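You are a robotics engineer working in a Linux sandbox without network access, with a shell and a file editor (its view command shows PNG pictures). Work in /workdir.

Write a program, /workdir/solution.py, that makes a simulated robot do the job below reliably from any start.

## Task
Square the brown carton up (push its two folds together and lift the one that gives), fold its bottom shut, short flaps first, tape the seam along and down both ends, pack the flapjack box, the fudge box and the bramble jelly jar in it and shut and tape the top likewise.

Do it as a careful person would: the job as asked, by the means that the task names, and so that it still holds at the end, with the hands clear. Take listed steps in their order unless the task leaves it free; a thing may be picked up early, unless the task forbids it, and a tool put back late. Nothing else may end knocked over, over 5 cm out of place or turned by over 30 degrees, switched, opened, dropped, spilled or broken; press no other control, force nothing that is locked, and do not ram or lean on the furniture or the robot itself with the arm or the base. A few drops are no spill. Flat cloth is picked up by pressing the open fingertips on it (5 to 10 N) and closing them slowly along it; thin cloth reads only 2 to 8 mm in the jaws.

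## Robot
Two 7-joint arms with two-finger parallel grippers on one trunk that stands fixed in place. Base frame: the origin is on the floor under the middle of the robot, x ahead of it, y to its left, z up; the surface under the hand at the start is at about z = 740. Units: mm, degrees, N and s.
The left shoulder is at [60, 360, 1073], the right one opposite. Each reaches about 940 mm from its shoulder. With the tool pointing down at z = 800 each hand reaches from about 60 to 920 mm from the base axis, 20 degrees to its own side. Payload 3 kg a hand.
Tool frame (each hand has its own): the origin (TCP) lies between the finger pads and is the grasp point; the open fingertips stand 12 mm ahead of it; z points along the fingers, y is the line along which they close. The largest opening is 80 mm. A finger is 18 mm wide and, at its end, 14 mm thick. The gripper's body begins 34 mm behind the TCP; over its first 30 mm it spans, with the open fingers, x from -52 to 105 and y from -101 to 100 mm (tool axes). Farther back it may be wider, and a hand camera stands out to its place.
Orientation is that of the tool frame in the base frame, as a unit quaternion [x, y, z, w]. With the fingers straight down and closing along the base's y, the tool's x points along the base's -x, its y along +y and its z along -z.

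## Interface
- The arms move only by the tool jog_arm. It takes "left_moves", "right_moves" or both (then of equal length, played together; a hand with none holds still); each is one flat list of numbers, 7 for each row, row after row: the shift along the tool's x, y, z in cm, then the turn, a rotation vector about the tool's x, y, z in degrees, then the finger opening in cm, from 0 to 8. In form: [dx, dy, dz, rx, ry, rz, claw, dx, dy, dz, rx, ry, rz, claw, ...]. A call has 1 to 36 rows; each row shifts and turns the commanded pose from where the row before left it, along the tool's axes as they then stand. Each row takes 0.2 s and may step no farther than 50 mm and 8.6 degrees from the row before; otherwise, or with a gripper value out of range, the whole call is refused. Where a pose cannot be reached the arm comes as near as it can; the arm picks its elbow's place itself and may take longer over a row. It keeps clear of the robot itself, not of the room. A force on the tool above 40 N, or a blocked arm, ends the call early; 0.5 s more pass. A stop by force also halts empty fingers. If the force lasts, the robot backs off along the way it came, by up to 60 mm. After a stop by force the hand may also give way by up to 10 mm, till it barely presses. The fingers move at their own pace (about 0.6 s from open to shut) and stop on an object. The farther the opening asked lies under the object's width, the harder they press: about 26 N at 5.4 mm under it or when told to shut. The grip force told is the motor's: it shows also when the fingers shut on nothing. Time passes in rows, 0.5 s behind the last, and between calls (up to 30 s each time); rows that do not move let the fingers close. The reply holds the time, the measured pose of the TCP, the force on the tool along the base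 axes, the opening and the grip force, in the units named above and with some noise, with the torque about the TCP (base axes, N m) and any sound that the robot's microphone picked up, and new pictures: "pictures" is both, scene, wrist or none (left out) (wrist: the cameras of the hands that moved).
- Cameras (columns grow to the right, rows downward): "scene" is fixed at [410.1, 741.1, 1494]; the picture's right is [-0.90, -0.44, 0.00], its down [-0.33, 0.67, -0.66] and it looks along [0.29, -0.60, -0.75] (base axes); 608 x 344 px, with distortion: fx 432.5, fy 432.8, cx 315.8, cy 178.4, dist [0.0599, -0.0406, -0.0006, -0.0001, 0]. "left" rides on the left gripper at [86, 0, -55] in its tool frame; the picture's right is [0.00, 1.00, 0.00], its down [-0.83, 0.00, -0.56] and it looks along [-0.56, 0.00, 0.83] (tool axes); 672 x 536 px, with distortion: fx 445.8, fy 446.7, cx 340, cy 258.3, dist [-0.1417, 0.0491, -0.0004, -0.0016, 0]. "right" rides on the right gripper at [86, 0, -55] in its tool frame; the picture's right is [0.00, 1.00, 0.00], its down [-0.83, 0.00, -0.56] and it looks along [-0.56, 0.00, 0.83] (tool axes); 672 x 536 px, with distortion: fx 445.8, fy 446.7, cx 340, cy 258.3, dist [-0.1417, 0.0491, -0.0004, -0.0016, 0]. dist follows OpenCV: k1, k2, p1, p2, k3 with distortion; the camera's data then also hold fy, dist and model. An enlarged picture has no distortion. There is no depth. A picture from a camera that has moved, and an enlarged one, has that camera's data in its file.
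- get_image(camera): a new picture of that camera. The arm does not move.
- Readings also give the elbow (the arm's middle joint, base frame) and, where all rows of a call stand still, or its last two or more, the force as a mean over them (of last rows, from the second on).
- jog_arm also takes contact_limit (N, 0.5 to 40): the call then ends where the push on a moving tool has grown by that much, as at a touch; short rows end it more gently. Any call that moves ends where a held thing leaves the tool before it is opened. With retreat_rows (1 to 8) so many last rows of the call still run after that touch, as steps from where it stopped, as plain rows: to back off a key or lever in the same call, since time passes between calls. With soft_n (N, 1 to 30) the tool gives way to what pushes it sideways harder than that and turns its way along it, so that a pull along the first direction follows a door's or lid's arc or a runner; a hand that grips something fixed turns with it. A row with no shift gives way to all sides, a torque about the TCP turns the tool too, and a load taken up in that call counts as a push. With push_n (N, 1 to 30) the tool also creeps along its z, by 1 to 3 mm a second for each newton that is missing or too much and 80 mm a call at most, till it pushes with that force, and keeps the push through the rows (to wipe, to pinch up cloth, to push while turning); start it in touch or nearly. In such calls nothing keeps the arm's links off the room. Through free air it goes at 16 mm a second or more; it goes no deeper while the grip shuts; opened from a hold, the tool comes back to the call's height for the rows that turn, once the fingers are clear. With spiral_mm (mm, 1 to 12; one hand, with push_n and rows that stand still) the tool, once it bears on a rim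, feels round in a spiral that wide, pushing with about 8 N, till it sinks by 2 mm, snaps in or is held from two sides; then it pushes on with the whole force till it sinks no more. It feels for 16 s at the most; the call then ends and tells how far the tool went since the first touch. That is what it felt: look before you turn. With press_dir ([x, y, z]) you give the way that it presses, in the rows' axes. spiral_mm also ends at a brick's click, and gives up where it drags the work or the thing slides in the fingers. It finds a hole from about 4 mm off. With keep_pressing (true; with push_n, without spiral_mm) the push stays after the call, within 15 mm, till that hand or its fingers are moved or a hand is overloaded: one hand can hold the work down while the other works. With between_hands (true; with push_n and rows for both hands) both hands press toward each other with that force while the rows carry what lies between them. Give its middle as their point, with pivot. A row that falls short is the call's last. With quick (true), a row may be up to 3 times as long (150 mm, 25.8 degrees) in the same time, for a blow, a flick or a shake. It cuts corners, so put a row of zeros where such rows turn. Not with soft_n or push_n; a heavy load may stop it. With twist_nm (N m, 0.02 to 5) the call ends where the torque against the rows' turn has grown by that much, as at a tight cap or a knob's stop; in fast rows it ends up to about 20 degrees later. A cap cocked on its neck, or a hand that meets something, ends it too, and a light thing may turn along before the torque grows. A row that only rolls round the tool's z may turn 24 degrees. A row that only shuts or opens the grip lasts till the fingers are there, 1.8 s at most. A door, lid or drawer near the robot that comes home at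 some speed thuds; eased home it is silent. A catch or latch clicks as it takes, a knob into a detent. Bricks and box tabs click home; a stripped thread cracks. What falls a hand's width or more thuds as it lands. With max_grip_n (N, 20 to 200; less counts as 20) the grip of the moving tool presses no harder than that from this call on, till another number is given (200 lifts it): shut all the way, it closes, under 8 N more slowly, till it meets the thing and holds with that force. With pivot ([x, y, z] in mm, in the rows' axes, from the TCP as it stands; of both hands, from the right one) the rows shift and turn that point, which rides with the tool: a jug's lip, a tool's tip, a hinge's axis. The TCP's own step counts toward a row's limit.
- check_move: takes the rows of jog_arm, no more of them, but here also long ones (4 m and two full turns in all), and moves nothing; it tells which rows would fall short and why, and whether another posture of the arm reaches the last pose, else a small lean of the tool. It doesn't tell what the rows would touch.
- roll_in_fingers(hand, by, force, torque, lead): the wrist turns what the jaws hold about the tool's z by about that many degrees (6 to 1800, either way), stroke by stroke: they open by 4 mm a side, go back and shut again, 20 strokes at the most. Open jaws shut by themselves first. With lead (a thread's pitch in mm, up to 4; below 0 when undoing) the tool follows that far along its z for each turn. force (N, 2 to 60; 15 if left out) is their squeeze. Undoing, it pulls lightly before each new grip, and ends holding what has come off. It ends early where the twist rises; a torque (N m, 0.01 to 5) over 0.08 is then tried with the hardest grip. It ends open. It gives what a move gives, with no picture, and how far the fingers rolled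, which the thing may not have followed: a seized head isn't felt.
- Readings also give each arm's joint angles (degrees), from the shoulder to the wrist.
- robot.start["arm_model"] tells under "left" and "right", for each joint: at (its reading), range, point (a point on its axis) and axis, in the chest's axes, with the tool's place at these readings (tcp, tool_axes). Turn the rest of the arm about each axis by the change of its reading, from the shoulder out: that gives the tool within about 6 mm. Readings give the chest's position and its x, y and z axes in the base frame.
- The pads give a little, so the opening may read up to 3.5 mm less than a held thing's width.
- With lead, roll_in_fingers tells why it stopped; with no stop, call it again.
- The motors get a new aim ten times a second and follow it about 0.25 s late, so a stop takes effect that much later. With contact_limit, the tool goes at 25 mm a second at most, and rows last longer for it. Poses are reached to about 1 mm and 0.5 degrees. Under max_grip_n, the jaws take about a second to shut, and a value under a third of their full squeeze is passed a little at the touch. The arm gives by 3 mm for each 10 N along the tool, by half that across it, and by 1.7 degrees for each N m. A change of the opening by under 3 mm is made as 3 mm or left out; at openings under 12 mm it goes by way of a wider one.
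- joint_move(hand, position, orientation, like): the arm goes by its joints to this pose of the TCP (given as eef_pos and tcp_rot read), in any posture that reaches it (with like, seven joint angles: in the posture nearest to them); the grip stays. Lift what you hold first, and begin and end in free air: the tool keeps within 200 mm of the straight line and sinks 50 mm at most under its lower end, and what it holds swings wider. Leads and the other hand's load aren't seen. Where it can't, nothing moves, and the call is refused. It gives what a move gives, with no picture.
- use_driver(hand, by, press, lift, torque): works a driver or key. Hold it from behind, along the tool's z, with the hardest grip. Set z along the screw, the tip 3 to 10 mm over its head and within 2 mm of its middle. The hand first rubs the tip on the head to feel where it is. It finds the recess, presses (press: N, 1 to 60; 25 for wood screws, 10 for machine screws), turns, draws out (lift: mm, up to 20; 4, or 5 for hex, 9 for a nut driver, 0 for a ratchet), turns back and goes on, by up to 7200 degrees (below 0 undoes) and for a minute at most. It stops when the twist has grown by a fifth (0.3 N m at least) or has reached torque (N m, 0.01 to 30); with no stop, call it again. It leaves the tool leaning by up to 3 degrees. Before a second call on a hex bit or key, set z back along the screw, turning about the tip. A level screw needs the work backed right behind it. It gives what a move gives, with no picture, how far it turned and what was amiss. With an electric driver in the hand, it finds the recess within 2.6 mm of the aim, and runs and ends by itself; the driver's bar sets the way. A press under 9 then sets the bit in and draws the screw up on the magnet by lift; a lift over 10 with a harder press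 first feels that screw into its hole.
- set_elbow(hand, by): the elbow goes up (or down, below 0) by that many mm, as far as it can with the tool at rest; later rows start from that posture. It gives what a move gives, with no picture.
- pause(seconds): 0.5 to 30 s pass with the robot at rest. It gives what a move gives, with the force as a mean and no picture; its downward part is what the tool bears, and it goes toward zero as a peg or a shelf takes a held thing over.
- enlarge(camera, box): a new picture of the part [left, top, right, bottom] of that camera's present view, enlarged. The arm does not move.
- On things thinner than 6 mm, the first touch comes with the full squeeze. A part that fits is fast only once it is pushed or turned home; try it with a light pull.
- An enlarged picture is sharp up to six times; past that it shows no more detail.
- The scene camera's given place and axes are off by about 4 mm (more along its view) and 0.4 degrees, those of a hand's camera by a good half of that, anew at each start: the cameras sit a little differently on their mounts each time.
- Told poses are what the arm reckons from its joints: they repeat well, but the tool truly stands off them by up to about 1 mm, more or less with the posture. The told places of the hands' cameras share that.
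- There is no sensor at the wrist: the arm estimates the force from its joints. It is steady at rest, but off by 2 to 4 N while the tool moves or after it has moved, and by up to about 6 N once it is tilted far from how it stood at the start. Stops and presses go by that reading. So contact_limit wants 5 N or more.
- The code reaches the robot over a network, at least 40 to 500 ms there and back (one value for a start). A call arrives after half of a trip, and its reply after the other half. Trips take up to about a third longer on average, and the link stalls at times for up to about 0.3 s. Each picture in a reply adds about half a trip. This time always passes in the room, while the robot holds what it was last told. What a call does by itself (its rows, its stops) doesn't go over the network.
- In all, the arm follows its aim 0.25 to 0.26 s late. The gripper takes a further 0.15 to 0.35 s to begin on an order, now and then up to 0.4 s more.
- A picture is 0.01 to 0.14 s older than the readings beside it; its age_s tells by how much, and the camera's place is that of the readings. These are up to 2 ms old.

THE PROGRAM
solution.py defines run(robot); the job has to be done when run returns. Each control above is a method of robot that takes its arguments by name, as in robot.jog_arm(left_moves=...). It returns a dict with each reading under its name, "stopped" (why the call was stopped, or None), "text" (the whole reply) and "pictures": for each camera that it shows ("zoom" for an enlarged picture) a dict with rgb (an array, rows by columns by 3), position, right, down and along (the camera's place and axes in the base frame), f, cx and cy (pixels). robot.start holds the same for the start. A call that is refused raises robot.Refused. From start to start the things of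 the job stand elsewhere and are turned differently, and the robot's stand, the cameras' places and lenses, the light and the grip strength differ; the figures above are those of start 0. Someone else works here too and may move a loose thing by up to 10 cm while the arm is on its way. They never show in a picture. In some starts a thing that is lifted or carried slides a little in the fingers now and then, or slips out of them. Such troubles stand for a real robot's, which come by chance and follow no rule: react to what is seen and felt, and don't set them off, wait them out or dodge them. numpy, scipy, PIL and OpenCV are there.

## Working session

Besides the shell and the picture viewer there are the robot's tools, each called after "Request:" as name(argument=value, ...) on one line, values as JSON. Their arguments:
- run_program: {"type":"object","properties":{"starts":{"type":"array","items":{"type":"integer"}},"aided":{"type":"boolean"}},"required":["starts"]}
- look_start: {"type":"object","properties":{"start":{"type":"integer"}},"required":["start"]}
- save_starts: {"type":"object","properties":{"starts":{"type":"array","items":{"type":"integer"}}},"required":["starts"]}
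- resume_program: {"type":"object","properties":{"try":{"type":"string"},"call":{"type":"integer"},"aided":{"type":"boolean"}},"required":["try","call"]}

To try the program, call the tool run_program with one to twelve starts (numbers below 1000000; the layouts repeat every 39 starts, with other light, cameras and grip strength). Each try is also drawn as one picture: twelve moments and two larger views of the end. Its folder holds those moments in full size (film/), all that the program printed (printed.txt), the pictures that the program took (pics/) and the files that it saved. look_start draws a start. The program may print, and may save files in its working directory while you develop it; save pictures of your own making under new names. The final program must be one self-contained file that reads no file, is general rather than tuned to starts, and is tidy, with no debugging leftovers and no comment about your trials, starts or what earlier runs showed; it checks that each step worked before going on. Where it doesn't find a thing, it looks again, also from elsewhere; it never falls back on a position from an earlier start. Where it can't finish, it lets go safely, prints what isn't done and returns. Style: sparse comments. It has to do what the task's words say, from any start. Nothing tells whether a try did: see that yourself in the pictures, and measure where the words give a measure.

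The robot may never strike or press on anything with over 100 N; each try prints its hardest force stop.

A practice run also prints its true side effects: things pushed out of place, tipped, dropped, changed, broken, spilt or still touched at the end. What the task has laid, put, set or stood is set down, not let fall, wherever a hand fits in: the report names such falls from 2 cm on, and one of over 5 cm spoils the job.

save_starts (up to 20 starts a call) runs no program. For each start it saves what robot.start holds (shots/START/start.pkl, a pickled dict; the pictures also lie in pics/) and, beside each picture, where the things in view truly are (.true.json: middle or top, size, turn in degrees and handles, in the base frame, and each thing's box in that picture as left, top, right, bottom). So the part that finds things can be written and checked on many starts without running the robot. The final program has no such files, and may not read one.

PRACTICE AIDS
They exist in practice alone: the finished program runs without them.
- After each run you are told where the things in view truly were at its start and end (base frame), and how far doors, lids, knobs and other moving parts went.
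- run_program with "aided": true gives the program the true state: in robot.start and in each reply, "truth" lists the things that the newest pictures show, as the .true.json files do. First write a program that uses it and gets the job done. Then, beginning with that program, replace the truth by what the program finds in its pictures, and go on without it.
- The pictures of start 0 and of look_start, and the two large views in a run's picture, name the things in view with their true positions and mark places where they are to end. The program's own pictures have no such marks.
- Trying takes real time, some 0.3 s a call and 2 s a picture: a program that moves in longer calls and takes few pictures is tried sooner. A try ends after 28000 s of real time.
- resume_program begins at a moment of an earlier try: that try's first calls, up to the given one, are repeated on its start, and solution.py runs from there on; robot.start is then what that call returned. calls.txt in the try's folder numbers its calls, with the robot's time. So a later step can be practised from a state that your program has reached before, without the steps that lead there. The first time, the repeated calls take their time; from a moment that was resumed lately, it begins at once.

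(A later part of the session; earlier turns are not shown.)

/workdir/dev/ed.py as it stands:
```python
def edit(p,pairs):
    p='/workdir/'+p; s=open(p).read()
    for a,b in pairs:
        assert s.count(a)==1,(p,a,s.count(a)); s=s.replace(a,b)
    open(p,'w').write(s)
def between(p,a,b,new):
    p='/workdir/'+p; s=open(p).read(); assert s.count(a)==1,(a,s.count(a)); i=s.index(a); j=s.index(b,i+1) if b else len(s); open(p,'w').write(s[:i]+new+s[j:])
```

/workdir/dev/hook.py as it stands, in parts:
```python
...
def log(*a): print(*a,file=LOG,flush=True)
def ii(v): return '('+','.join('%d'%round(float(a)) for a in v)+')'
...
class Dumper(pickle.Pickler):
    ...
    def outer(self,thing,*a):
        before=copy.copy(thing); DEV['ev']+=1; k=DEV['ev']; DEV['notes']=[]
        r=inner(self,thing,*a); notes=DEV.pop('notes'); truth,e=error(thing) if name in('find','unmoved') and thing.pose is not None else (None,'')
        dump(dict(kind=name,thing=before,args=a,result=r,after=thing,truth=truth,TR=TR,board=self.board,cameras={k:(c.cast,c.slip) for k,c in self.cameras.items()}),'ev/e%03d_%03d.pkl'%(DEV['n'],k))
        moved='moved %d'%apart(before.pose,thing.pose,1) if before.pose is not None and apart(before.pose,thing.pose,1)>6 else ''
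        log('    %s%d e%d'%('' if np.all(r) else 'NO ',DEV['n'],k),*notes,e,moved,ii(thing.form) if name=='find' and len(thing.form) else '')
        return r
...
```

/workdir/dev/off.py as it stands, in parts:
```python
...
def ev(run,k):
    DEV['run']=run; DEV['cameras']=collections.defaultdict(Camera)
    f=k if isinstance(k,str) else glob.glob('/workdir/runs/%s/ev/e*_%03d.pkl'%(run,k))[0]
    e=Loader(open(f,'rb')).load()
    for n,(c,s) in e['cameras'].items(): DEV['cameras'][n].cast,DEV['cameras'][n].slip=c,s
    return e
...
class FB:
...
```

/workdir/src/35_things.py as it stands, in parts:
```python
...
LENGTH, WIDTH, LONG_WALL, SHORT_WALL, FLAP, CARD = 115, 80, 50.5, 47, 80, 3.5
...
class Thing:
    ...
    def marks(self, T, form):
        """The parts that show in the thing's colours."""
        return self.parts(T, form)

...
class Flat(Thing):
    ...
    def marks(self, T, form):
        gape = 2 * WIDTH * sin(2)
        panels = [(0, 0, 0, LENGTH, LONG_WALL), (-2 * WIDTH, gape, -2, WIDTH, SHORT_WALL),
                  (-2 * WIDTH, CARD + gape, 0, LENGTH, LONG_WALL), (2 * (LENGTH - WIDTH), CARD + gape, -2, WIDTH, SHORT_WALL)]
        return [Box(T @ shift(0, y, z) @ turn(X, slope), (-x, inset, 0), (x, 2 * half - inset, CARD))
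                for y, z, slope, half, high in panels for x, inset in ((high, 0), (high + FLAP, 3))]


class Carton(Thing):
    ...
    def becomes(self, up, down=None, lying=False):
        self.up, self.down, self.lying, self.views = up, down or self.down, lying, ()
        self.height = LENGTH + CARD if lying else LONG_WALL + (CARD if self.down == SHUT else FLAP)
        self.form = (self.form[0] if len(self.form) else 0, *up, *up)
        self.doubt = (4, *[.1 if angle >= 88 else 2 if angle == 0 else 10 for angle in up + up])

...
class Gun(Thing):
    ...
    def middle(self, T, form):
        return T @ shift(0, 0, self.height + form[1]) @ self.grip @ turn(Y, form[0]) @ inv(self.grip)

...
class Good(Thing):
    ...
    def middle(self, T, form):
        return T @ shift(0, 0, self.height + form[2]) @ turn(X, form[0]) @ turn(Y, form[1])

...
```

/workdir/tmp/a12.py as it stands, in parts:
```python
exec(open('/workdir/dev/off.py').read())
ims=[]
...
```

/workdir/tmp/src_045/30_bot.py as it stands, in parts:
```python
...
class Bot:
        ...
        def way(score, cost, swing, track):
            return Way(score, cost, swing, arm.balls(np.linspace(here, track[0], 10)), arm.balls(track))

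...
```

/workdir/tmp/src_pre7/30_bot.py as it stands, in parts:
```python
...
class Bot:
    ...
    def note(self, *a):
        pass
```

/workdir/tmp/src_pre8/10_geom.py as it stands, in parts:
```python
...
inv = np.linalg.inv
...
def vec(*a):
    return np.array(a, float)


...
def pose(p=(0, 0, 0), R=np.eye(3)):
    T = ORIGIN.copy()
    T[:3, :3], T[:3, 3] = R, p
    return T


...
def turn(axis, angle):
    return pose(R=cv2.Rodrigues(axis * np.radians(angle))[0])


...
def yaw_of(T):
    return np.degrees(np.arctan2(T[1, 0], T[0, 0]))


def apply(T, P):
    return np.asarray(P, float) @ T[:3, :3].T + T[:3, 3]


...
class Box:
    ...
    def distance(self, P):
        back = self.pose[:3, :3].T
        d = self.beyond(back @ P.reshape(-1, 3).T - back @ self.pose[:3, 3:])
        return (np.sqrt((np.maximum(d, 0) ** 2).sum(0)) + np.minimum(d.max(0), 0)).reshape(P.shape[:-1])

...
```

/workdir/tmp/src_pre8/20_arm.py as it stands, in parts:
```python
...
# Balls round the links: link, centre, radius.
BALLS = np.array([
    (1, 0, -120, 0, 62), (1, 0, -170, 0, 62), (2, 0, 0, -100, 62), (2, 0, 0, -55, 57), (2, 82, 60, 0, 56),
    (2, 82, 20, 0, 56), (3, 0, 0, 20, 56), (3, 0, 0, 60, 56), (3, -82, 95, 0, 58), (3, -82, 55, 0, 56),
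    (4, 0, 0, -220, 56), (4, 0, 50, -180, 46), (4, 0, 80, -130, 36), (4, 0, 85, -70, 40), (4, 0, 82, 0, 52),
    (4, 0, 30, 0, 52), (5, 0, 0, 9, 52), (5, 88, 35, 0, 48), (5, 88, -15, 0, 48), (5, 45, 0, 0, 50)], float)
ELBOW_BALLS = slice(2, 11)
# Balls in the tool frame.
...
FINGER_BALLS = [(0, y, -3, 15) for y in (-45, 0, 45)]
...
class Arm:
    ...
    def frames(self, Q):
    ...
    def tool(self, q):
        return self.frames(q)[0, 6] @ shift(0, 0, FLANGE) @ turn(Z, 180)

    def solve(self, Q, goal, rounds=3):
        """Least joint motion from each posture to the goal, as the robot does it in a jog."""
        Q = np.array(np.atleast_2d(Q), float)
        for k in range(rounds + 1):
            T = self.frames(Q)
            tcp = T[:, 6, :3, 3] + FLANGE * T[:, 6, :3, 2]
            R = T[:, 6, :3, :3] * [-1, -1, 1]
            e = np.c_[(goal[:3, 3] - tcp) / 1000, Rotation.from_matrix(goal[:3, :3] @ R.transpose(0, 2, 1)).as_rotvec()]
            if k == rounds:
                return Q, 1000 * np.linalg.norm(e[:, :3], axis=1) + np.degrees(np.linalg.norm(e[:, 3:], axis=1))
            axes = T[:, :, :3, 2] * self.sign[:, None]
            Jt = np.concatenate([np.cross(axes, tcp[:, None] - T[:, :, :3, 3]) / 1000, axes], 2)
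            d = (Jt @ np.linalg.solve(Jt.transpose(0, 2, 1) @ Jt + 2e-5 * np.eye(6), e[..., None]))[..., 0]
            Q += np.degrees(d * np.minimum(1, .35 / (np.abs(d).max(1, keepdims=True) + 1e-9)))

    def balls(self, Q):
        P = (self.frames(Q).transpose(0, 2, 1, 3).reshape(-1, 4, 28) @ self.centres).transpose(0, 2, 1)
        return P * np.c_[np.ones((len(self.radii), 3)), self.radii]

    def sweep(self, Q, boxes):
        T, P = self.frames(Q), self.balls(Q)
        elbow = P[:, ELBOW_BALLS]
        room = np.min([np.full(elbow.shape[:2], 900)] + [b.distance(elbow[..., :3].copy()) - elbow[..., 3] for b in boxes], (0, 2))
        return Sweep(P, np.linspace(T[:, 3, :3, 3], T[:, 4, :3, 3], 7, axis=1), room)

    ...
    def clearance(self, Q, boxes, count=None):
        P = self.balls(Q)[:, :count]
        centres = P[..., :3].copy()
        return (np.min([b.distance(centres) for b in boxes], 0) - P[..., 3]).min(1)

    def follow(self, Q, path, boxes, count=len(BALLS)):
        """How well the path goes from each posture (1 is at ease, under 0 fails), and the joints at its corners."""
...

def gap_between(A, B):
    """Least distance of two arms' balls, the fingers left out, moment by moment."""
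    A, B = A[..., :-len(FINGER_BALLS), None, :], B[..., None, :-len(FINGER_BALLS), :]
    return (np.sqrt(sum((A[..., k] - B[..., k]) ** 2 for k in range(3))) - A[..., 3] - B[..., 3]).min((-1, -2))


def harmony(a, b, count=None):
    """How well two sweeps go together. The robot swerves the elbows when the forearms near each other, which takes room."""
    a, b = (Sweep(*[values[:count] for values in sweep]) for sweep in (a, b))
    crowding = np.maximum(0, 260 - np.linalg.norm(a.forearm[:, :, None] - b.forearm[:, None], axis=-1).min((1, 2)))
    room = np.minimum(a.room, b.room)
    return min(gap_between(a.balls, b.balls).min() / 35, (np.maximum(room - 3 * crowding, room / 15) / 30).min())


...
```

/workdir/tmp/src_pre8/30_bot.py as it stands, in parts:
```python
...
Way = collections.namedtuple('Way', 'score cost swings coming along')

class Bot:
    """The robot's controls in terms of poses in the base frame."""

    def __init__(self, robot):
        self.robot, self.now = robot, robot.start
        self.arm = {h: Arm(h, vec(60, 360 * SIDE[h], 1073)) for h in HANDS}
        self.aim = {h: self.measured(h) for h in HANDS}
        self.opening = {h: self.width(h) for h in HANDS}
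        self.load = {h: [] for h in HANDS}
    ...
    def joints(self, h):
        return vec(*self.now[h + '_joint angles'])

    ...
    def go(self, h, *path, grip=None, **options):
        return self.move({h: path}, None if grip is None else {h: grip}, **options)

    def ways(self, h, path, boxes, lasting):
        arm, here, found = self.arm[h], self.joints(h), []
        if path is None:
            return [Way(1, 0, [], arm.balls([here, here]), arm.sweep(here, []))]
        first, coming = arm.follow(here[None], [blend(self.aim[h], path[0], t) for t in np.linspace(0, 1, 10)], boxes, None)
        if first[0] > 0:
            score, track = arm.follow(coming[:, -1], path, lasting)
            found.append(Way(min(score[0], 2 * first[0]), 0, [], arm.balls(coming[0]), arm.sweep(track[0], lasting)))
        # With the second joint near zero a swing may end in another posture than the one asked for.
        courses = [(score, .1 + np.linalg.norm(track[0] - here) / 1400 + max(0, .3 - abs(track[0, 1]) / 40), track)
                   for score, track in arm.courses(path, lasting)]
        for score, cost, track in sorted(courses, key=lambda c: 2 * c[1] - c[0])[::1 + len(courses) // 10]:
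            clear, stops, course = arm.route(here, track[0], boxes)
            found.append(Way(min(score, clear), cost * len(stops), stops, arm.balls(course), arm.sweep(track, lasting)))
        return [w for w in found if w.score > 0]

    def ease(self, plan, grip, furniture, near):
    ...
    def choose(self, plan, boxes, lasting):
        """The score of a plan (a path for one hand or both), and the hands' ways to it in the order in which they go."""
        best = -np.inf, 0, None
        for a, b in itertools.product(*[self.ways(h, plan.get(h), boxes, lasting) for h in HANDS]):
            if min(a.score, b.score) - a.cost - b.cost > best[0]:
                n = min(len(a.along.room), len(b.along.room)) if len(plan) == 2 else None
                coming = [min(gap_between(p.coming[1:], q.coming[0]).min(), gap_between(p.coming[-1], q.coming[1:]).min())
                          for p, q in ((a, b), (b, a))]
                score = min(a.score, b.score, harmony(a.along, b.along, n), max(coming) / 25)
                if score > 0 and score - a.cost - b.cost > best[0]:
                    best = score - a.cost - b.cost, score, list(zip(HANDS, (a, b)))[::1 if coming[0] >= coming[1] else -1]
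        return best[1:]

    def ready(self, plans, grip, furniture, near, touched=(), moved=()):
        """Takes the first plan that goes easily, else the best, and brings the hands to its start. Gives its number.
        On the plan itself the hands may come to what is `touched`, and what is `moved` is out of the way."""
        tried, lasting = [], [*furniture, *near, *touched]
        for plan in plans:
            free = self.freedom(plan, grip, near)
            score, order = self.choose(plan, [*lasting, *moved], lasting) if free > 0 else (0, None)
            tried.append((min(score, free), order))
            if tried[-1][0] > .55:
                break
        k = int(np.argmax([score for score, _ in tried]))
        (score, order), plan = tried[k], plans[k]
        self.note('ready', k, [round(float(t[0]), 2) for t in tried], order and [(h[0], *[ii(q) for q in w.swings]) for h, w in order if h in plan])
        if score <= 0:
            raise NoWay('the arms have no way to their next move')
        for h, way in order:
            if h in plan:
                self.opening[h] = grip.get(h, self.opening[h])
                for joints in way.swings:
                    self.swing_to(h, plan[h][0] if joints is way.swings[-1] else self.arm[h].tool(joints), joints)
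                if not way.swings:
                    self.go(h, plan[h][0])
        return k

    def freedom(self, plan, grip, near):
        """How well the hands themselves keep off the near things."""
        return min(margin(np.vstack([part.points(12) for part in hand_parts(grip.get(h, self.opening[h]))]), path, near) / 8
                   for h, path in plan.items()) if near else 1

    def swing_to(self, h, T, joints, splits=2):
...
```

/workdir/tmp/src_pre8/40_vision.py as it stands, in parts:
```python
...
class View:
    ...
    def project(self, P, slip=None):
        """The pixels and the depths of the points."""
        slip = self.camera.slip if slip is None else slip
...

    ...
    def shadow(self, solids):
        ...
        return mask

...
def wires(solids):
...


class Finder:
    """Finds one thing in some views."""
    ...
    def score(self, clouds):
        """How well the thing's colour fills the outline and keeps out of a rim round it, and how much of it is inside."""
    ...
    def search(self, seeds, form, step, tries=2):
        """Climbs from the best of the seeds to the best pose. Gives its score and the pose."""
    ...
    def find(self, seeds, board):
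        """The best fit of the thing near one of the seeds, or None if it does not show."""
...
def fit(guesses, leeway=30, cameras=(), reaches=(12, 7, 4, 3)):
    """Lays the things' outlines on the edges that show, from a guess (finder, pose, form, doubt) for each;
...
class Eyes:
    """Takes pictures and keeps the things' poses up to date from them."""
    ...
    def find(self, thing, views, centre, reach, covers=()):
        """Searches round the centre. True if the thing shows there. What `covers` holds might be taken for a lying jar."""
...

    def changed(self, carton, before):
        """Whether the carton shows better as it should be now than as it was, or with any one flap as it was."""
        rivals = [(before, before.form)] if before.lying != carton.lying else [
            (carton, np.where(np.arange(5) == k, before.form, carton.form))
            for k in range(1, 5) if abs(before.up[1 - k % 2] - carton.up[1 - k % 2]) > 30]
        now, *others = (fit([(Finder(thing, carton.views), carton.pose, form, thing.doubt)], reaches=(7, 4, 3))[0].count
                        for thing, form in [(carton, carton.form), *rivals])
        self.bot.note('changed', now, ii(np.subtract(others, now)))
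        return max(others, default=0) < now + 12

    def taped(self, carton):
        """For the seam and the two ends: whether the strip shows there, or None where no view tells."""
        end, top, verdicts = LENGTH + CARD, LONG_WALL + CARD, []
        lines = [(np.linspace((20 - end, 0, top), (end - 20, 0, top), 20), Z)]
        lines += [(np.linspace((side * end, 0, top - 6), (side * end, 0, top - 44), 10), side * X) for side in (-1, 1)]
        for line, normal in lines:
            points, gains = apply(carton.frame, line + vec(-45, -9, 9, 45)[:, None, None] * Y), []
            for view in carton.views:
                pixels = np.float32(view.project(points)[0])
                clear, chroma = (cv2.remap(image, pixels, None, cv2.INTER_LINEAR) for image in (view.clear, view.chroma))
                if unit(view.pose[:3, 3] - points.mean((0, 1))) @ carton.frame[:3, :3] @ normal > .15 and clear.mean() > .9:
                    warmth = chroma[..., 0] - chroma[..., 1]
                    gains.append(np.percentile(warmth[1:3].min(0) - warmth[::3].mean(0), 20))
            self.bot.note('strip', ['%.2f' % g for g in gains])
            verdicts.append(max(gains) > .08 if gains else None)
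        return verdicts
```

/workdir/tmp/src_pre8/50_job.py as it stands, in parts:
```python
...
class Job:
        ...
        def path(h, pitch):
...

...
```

View /workdir/tmp/a.png

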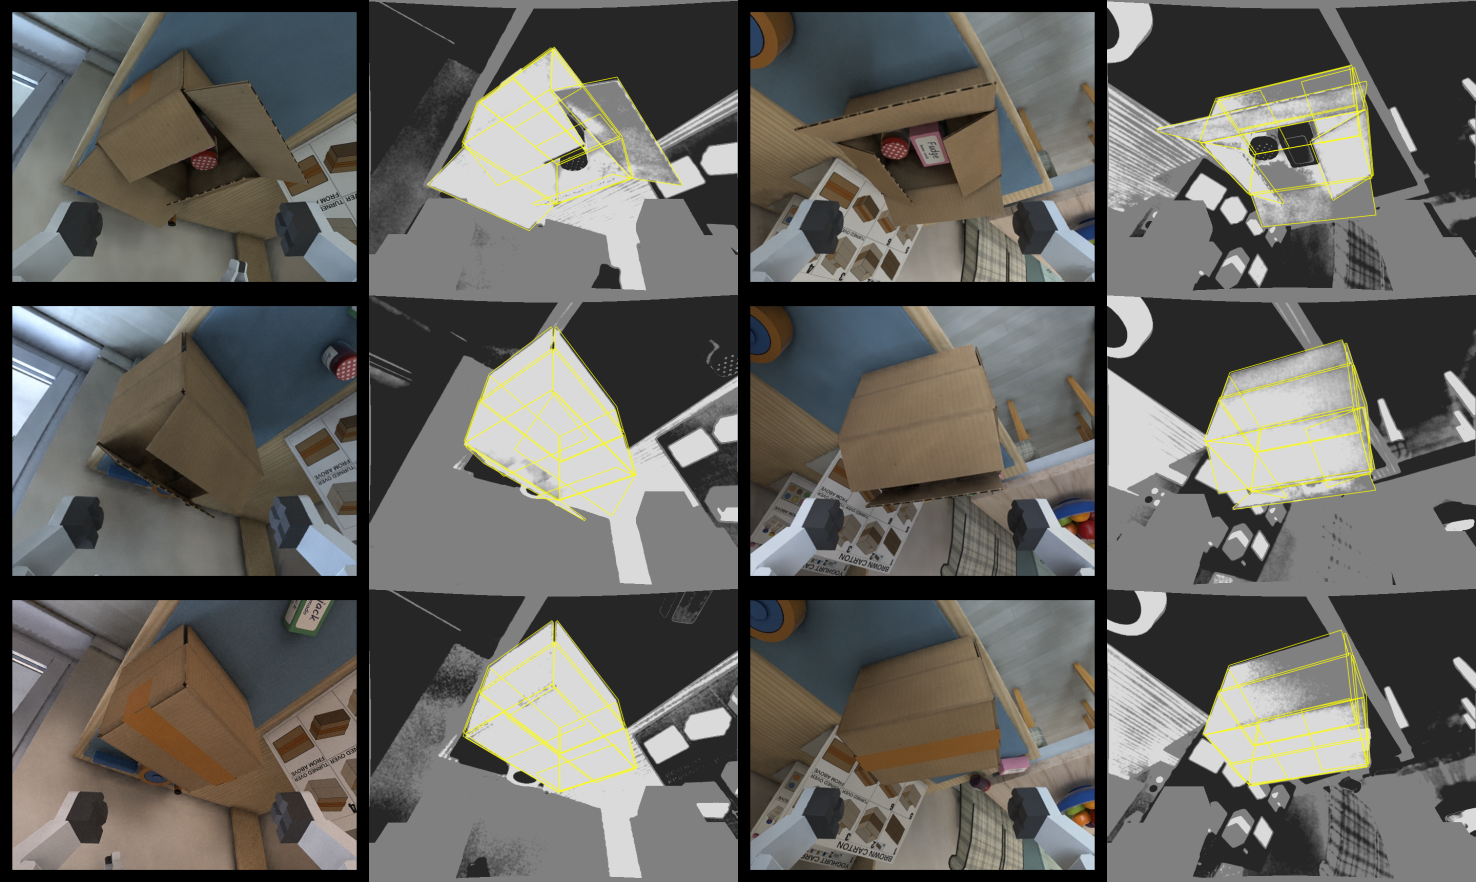

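```bash
cd /workdir; cat > tmp/a13.py <<'E'
exec(open('/workdir/dev/off.py').read())
def test(carton,before):
    rivals=[(before,before.form)] if before.lying!=carton.lying else [(carton,np.where(np.arange(5)==k,before.form,carton.form)) for k in range(1,5) if abs(before.up[1-k%2]-carton.up[1-k%2])>30]
    out=[]
    for thing,form in [(carton,carton.form),*rivals]:
        f=Finder(thing,carton.views); r=fit([(f,carton.pose,form,thing.doubt)],reaches=(7,4,3))[0]
        out.append((r.count,sum((v.shadow(thing.marks(r.pose,r.form))*(m<-.3)).sum() for v,m in zip(f.views,f.maps))/100))
    return ' '.join('%d/%d'%tuple(np.subtract(o,out[0])) for o in out[1:])
for n in map(int,sys.argv[1:]):
    run='050_start%d'%n; s='';w=''; last=None
    for l in open('/workdir/runs/%s/log.txt'%run):
        m=re.search(r' e(\d+) changed',l)
        if m:
            e=ev(run,int(m.group(1))); c,b=e['thing'],e['args'][0]; s+=' | '+test(c,b)
            if last and last.up==b.up and last.lying==b.lying and last.down==b.down:
                c2=copy.copy(c); c2.pose=last.pose; c2.becomes(c.up,c.down,c.lying); ey=Eyes(FB(),e['board'])
                w+=' | '+(test(c2,last) if ey.find(c2,last.views,c2.pose,[120]*2) else 'lost')
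            last=c
    print(n,'true',s); print(n,'false',w,flush=True)
E
(python3 tmp/a13.py 67 39 55 57 > tmp/o1 &  python3 tmp/a13.py 46 48 70 60 77 > tmp/o2; wait); cat tmp/o1 tmp/o2 | sort -k2,2
```

```text
39 false  | 46/-48 32/-15 | 24/0 79/-23 | 93/-11 76/-8 | lost | 
46 false  | 89/-37 37/-11 | 41/1 131/-21 | 110/-17 61/-13 | 21/1 75/1 | lost | lost | 35/-38 54/-26 | 52/1 33/1
48 false  | 66/0 27/0 | 46/0 49/-20 | 96/-13 128/-12 | 57/0 65/1 |  | 
55 false  | 2/-50 20/0 | 28/0 87/-24 | 90/-10 98/-7
57 false  | 42/-59 41/-1 | 12/0 81/-19 | 86/-11 68/-6 | 66/1 90/1
60 false  | 118/-94 55/-129 | 29/1 32/1 | 142/-27 55/-8
67 false  | 31/-11 6/0 | 28/0 52/-8 | 86/-18 161/-18 | lost | lost | lost | 34/-19 26/-5 | 15/0 17/0 | lost | 73/2 47/0
70 false  | 122/-85 86/-152 | 23/1 65/1 | 156/-22 74/-2 | 87/0 83/0 | 
77 false  | 92/-62 45/-125 | 46/1 57/0
39 true  | -449/73 | -99/36 -45/0 | -23/69 11/0 | -20/70 -79/48 | -23/30 -51/17 | 
46 true  | -492/81 | -112/59 -88/0 | -15/68 -31/0 | -96/125 -122/77 | -29/25 -28/19 | -431/100 | -345/266 | -64/15 -49/-1 | -5/41 17/22 | 1/42 27/22 | 9/41 31/22
48 true  | -464/184 | -131/56 -34/0 | -75/59 -24/1 | -43/84 -84/23 | -51/46 -83/29 |  | 
55 true  | -368/92 | -126/37 -55/0 | -52/50 -12/0 | 31/50 -97/33
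57 true  | -340/47 | -106/48 -52/0 | -25/59 -26/0 | -43/93 -97/37 | 23/30 37/19 | -52/27 -9/27
60 true  | -415/129 | -88/1 -31/6 | -3/115 11/31 | -140/117 -80/137
67 true  | -232/52 | -130/41 -143/5 | -61/64 -17/0 | 0/23 -52/24 | -24/33 3/27 | -357/86 | -250/60 | -59/4 -7/0 | 8/47 -7/1 | -137/124 -97/100 | -34/56 -66/34
70 true  | -373/114 | -81/0 -51/1 | -48/53 -37/35 | -195/84 -123/155 | -35/23 -4/22 | 
77 true  | -317/111 | -58/1 -43/6 | -38/33 -39/26
```

```bash
cd /workdir; awk '/^189 /{p=1} p' runs/050_start57/log.txt | head -8 | cut -c1-210; sed -n 189,192p runs/050_start57/calls.txt; grep -h "other posture" runs/0[45]*/log.txt | cut -c1-120; grep -h -B1 "refused" runs/0[45]*/log.txt | grep ready | cut -c1-140 | head -20
```

```text
189 449s tape gun 21.8 33.9 l e(1,0,0) F(1,0,-13) r e(-1,0,0) F(1,-1,0) | br(-30,89,131) ba(-77,-68,131) 165.0 90 bbf=90 fbf=90 lbf=90 lw=89 rbf=90 rw=89
    ready 0 [0.22] [('l',), ('r', '(28,-16,32,61,66,78,31)', '(23,37,-14,79,126,73,78)')]
  ! 191 other posture right (28,-16,32,61,66,78,31) (-73,-17,90,88,39,97,-2)
  ! 191 joint_move stopped (left hand): the arm was blocked; the commanded pose is now the measured one {'the left forearm leant on something, up to 35 N': ''}
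191 457s TROUBLE a move was stopped (left hand): the arm was blocked l e(-2,-2,1) F(-1,3,-12) r e(0,0,0) F(-2,-3,1) | br(-30,89,131) ba(-77,-68,131) 165.0 90 bbf=90 fbf=90 lbf=90 lw=89 rbf=90 rw=89
    ready 0 [1.0] [('r',)]
196 466s down l e(0,0,0) F(1,1,-13) r e(-3,1,1) F(0,0,7) | br(-30,89,131) ba(-77,-68,131) 165.0 90 bbf=90 fbf=90 lbf=90 lw=89 rbf=90 rw=89
199 471s put back l e(0,-1,1) F(1,1,-13) r e(-2,1,-1) F(1,-2,4) | br(-30,89,131) ba(-77,-68,131) 165.0 90 bbf=90 fbf=90 lbf=90 lw=89 rbf=90 rw=89
189 454.4 s jog_arm
190 456.7 s joint_move
191 458.0 s jog_arm
192 459.1 s jog_arm
  ! 75 other posture right (-45,-8,81,137,13,17,-61) (-75,10,109,138,26,22,-67)
  ! 191 other posture right (28,-16,32,61,66,78,31) (-73,-17,90,88,39,97,-2)
    ready 0 [0.86] [('l', array([-12.,  37.,  62.,  96., -49.,  83., -44.]))]
    ready 0 [0.85] [('r', array([ 32.,  46., -28.,  69., 136.,  69.,  82.]))]
    ready 0 [0.86] [('l', array([-17.,  37.,  62.,  96., -51.,  82., -48.]))]
    ready 0 [1.0] [('r', '(10,34,18,68,-18,84,-63)')]
    ready 0 [1.0] [('l', '(31,10,7,115,-22,64,-59)')]
    ready 0 [0.95] [('r', '(-114,-37,122,80,22,81,-81)')]
    ready 0 [0.24] [('l',), ('r', '(3,36,-54,169,2,98,-70)', '(85,82,-88,163,72,72,-118)')]
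    ready 0 [0.36] [('l',), ('r', '(1,34,-52,169,1,95,-70)', '(85,76,-88,162,69,67,-115)')]
    ready 0 [1.0] [('r', '(-89,-32,86,118,28,83,-23)')]
    ready 0 [0.02] [('r', '(-3,-30,41,134,-10,13,-51)', '(80,-21,-50,132,-23,69,-30)'), ('l',)]
    ready 0 [0.48] [('r', '(23,41,-14,73,125,73,81)'), ('l', '(-53,-56,81,132,66,50,-19)')]
    ready 0 [1.0] [('r', '(-117,-41,106,94,34,91,-22)')]
    ready 0 [0.48] [('l',), ('r', '(-140,-49,138,72,141,82,88)')]
    ready 0 [0.48] [('l',), ('r', '(-142,-50,140,69,140,81,89)')]
    ready 0 [1.0] [('r', '(-105,-59,85,105,49,100,-36)')]
    ready 0 [0.38] [('r', '(-51,40,47,88,77,85,84)'), ('l',)]
    ready 0 [0.54] [('r', '(-24,-26,-20,168,8,119,-26)', '(-41,-24,-6,145,-4,75,-4)')]
    ready 0 [0.93] [('r', '(-83,-24,86,120,23,81,-14)')]
```

```bash
cd /workdir; cp dev/e_full.py dev/e.py; cat dev/e.py; python3 - <<'E'
import sys; sys.path.insert(0,'dev')
from ed import *
edit('src/20_arm.py',[('''BALLS = np.array([
    (1, 0, -120, 0, 62),''','''BALLS = np.array([
    (0, 0, 0, -190, 62), (0, 0, 0, -110, 62), (1, 0, 0, -60, 62), (1, 0, 0, 60, 62), (1, 0, -60, 40, 58),
    (1, 0, -120, 0, 62),'''),('ELBOW_BALLS = slice(2, 11)','UPPER_BALLS, ELBOW_BALLS = slice(0, 9), slice(7, 16)'),
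('''            axes = T[:, :, :3, 2] * self.sign[:, None]
            Jt = np.concatenate([np.cross(axes, tcp[:, None] - T[:, :, :3, 3]) / 1000, axes], 2)
''','''            Jt = self.twists(T, tcp)
'''),
('''    def solve(self, Q''','''    def twists(self, T, tcp):
        axes = T[:, :, :3, 2] * self.sign[:, None]
        return np.concatenate([np.cross(axes, tcp[:, None] - T[:, :, :3, 3]) / 1000, axes], 2)

    def swivelled(self, q, angles):
        """The postures beside q that have the same tool pose."""
        return q + np.outer(angles, np.linalg.svd(self.twists(self.frames(q), self.tool(q)[None, :3, 3])[0])[0][:, -1])

    def solve(self, Q'''),
('''        P = self.balls(Q)[:, :count]
        centres = P[..., :3].copy()
        return (np.min([b.distance(centres) for b in boxes], 0) - P[..., 3]).min(1)
''','''        """How far the first `count` balls keep off the boxes, and the hand with its load off the upper arm."""
        P = self.balls(Q)
        centres = P[:, :count, :3].copy()
        room = (np.min([b.distance(centres) for b in boxes], 0) - P[:, :count, 3]).min(1)
        return np.minimum(room, gap_between(P[:, UPPER_BALLS], P[:, len(BALLS):], None))
'''),
('''def gap_between(A, B):
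    """Least distance of two arms' balls, the fingers left out, moment by moment."""
    A, B = A[..., :-len(FINGER_BALLS), None, :], B[..., None, :-len(FINGER_BALLS), :]
''','''def gap_between(A, B, last=-len(FINGER_BALLS)):
    """Least distance of two arms' balls, the fingers left out, moment by moment."""
    A, B = A[..., :last, None, :], B[..., None, :last, :]
'''),
('''    crowding = np.maximum(0, 260 - np.linalg.norm(a.forearm[:, :, None] - b.forearm[:, None], axis=-1).min((1, 2)))
    room = np.minimum(a.room, b.room)
    return min(gap_between(a.balls, b.balls).min() / 35, (np.maximum(room - 3 * crowding, room / 15) / 30).min())
''','''    apart = np.linalg.norm(a.forearm[:, :, None] - b.forearm[:, None], axis=-1).min((1, 2))
    calm = np.interp(apart, [150, 225, 245, 265], [.01, .04, .15, 1]) + np.interp(np.minimum(a.room, b.room), [0, 120, 260], [0, .05, .5])
    return min(gap_between(a.balls, b.balls).min() / 35, calm.min())
''')])
edit('src/30_bot.py',[
('''            score, track = arm.follow(coming[:, -1], path, lasting)
            found.append(Way(min(score[0], 2 * first[0]), 0, [], arm.balls(coming[0]), arm.sweep(track[0], lasting)))
''','''            score, track = arm.follow(coming[:, -1], path, lasting)
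            found.append(Way(min(score[0], 2 * first[0]), 0, [], arm.balls(coming[0]), arm.sweep(track[0], lasting)))
            starts.append(track[0, 0])
'''),
('''        arm, here, found = self.arm[h], self.joints(h), []''','''        arm, here, found, starts = self.arm[h], self.joints(h), [], []'''),
('''        return [w for w in found if w.score > 0]
''','''            starts.append(track[0])
        # A way counts for less if it fails from a slightly different posture.
        beside = arm.follow(np.vstack([arm.swivelled(q, (-10, 10)) for q in starts]), path, lasting)[0] if starts else []
        return [w._replace(score=w.score / (1 + 2 * (other <= 0))) for w, other in zip(found, np.reshape(beside, (-1, 2)).min(1)) if w.score > 0]
'''),
('key=lambda c: 2 * c[1] - c[0])','key=lambda c: 2 * c[1] - worth(c[0]))'),
('''            if min(a.score, b.score) - a.cost - b.cost > best[0]:''','''            if worth(min(a.score, b.score)) - a.cost - b.cost > best[0]:'''),
('''max(coming) / 25)
                if score > 0 and score - a.cost - b.cost > best[0]:
                    best = score - a.cost - b.cost, score,''','''(max(coming) - 12) / 35)
                if score > 0 and worth(score) - a.cost - b.cost > best[0]:
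                    best = worth(score) - a.cost - b.cost, score,'''),
('''class Bot:''','''def worth(score):
    return np.log(score) / 2


class Bot:'''),
('''    def ready(self, plans, grip, furniture, near, touched=(), moved=()):''','''    def ready(self, plans, grip, furniture, near, touched=(), moved=(), tries=3):'''),
('''                if not way.swings:
                    self.go(h, plan[h][0])
        return k
''','''                if not way.swings:
                    self.go(h, plan[h][0])
                astray = np.abs(self.arm[h].balls(self.joints(h))[0] - way.coming[-1]).max()
                self.note('astray %d' % astray) if astray > 12 else None
                if astray > 25 and tries > 1:
                    self.ready([plan], grip, furniture, near, touched, moved, tries - 1)
                    break
        return k
''')])
edit('src/40_vision.py',[
('''    def changed(self, carton, before):''','''    def held_gun(self, gun, T):
        """The gun's middle as it sits in the right hand, near the pose T that it should have; from the outline of its handle."""
        finder = Finder(gun, [self.view('right')])
        seeds = [(T @ gun.grip @ turn(Z, twist) @ inv(gun.grip), (sag, 0)) for twist in np.arange(-15, 16, 1.5) for sag in range(-8, 29, 4)]
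        best = max(seeds, key=lambda seed: finder.score(wires(gun.marks(*seed)))[0])
        found, = fit([(finder, *best, (100, 5))], leeway=15, reaches=(16, 12, 8, 6, 4))
        self.bot.note('held', '%.1f' % yaw_of(inv(T) @ found.pose), ii(found.form), '%.1f %.2f %d' % found[2:])
        return gun.middle(*(found[:2] if found.share > .25 else (T, gun.form)))

    def changed(self, carton, before):'''),
])
between('src/40_vision.py','    def changed(self, carton, before):','    def taped(self','''    def stayed(self, carton, before):
        """For each number of the carton's form: whether the views fit better with that flap, or the whole carton, as it was."""
        def rate(thing, form):
            finder = Finder(thing, carton.views)
            found, = fit([(finder, carton.pose, form, thing.doubt)], reaches=(7, 4, 3))
            strange = sum((view.shadow(thing.marks(*found[:2])) * (m < -.3)).sum() for view, m in zip(finder.views, finder.maps))
            return vec(found.count, -strange)

        bar, was = rate(carton, carton.form) + (12, -600), (0, *before.up * 2)
        if before.lying != carton.lying:
            return np.full(5, all(rate(before, before.form) > bar))
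        return np.array([abs(was[k] - carton.form[k]) > 25 and all(rate(carton, np.where(np.arange(5) == k, was, carton.form)) > bar)
                         for k in range(5)])

''')
s=open('src/40_vision.py').read(); s=s[:s.index('    def taped(self')]+'''    def taped(self, carton):
        """Whether the strip shows along the seam, on both flaps."""
        seam = np.linspace((20 - LENGTH, 0, LONG_WALL + CARD), (LENGTH - 20, 0, LONG_WALL + CARD), 20)
        points, gains = apply(carton.frame, seam + vec(-45, -8, 8, 45)[:, None, None] * Y), []
        for view in carton.views:
            chroma = cv2.remap(view.chroma, np.float32(view.project(points)[0]), None, cv2.INTER_LINEAR)
            warmth = chroma[..., 0] - chroma[..., 1]
            gains.append(np.percentile(warmth[1:3].min(0) - warmth[::3].mean(0), 20))
        self.bot.note('strip', ['%.2f' % g for g in gains])
        return max(gains) > .1
'''; open('src/40_vision.py','w').write(s)
E
grep -n "def between" -A4 dev/ed.py; tail -32 src/40_vision.py | head -20
```

```text
def experiment(robot):
    start(robot).do()
6:def between(p,a,b,new):
7-    p='/workdir/'+p; s=open(p).read(); assert s.count(a)==1,(a,s.count(a)); i=s.index(a); j=s.index(b,i+1) if b else len(s); open(p,'w').write(s[:i]+new+s[j:])
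        """The gun's middle as it sits in the right hand, near the pose T that it should have; from the outline of its handle."""
        finder = Finder(gun, [self.view('right')])
        seeds = [(T @ gun.grip @ turn(Z, twist) @ inv(gun.grip), (sag, 0)) for twist in np.arange(-15, 16, 1.5) for sag in range(-8, 29, 4)]
        best = max(seeds, key=lambda seed: finder.score(wires(gun.marks(*seed)))[0])
        found, = fit([(finder, *best, (100, 5))], leeway=15, reaches=(16, 12, 8, 6, 4))
        self.bot.note('held', '%.1f' % yaw_of(inv(T) @ found.pose), ii(found.form), '%.1f %.2f %d' % found[2:])
        return gun.middle(*(found[:2] if found.share > .25 else (T, gun.form)))

    def stayed(self, carton, before):
        """For each number of the carton's form: whether the views fit better with that flap, or the whole carton, as it was."""
        def rate(thing, form):
            finder = Finder(thing, carton.views)
            found, = fit([(finder, carton.pose, form, thing.doubt)], reaches=(7, 4, 3))
            strange = sum((view.shadow(thing.marks(*found[:2])) * (m < -.3)).sum() for view, m in zip(finder.views, finder.maps))
            return vec(found.count, -strange)

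        bar, was = rate(carton, carton.form) + (12, -600), (0, *before.up * 2)
        if before.lying != carton.lying:
            return np.full(5, all(rate(before, before.form) > bar))
        return np.array([abs(was[k] - carton.form[k]) > 25 and all(rate(carton, np.where(np.arange(5) == k, was, carton.form)) > bar)
```

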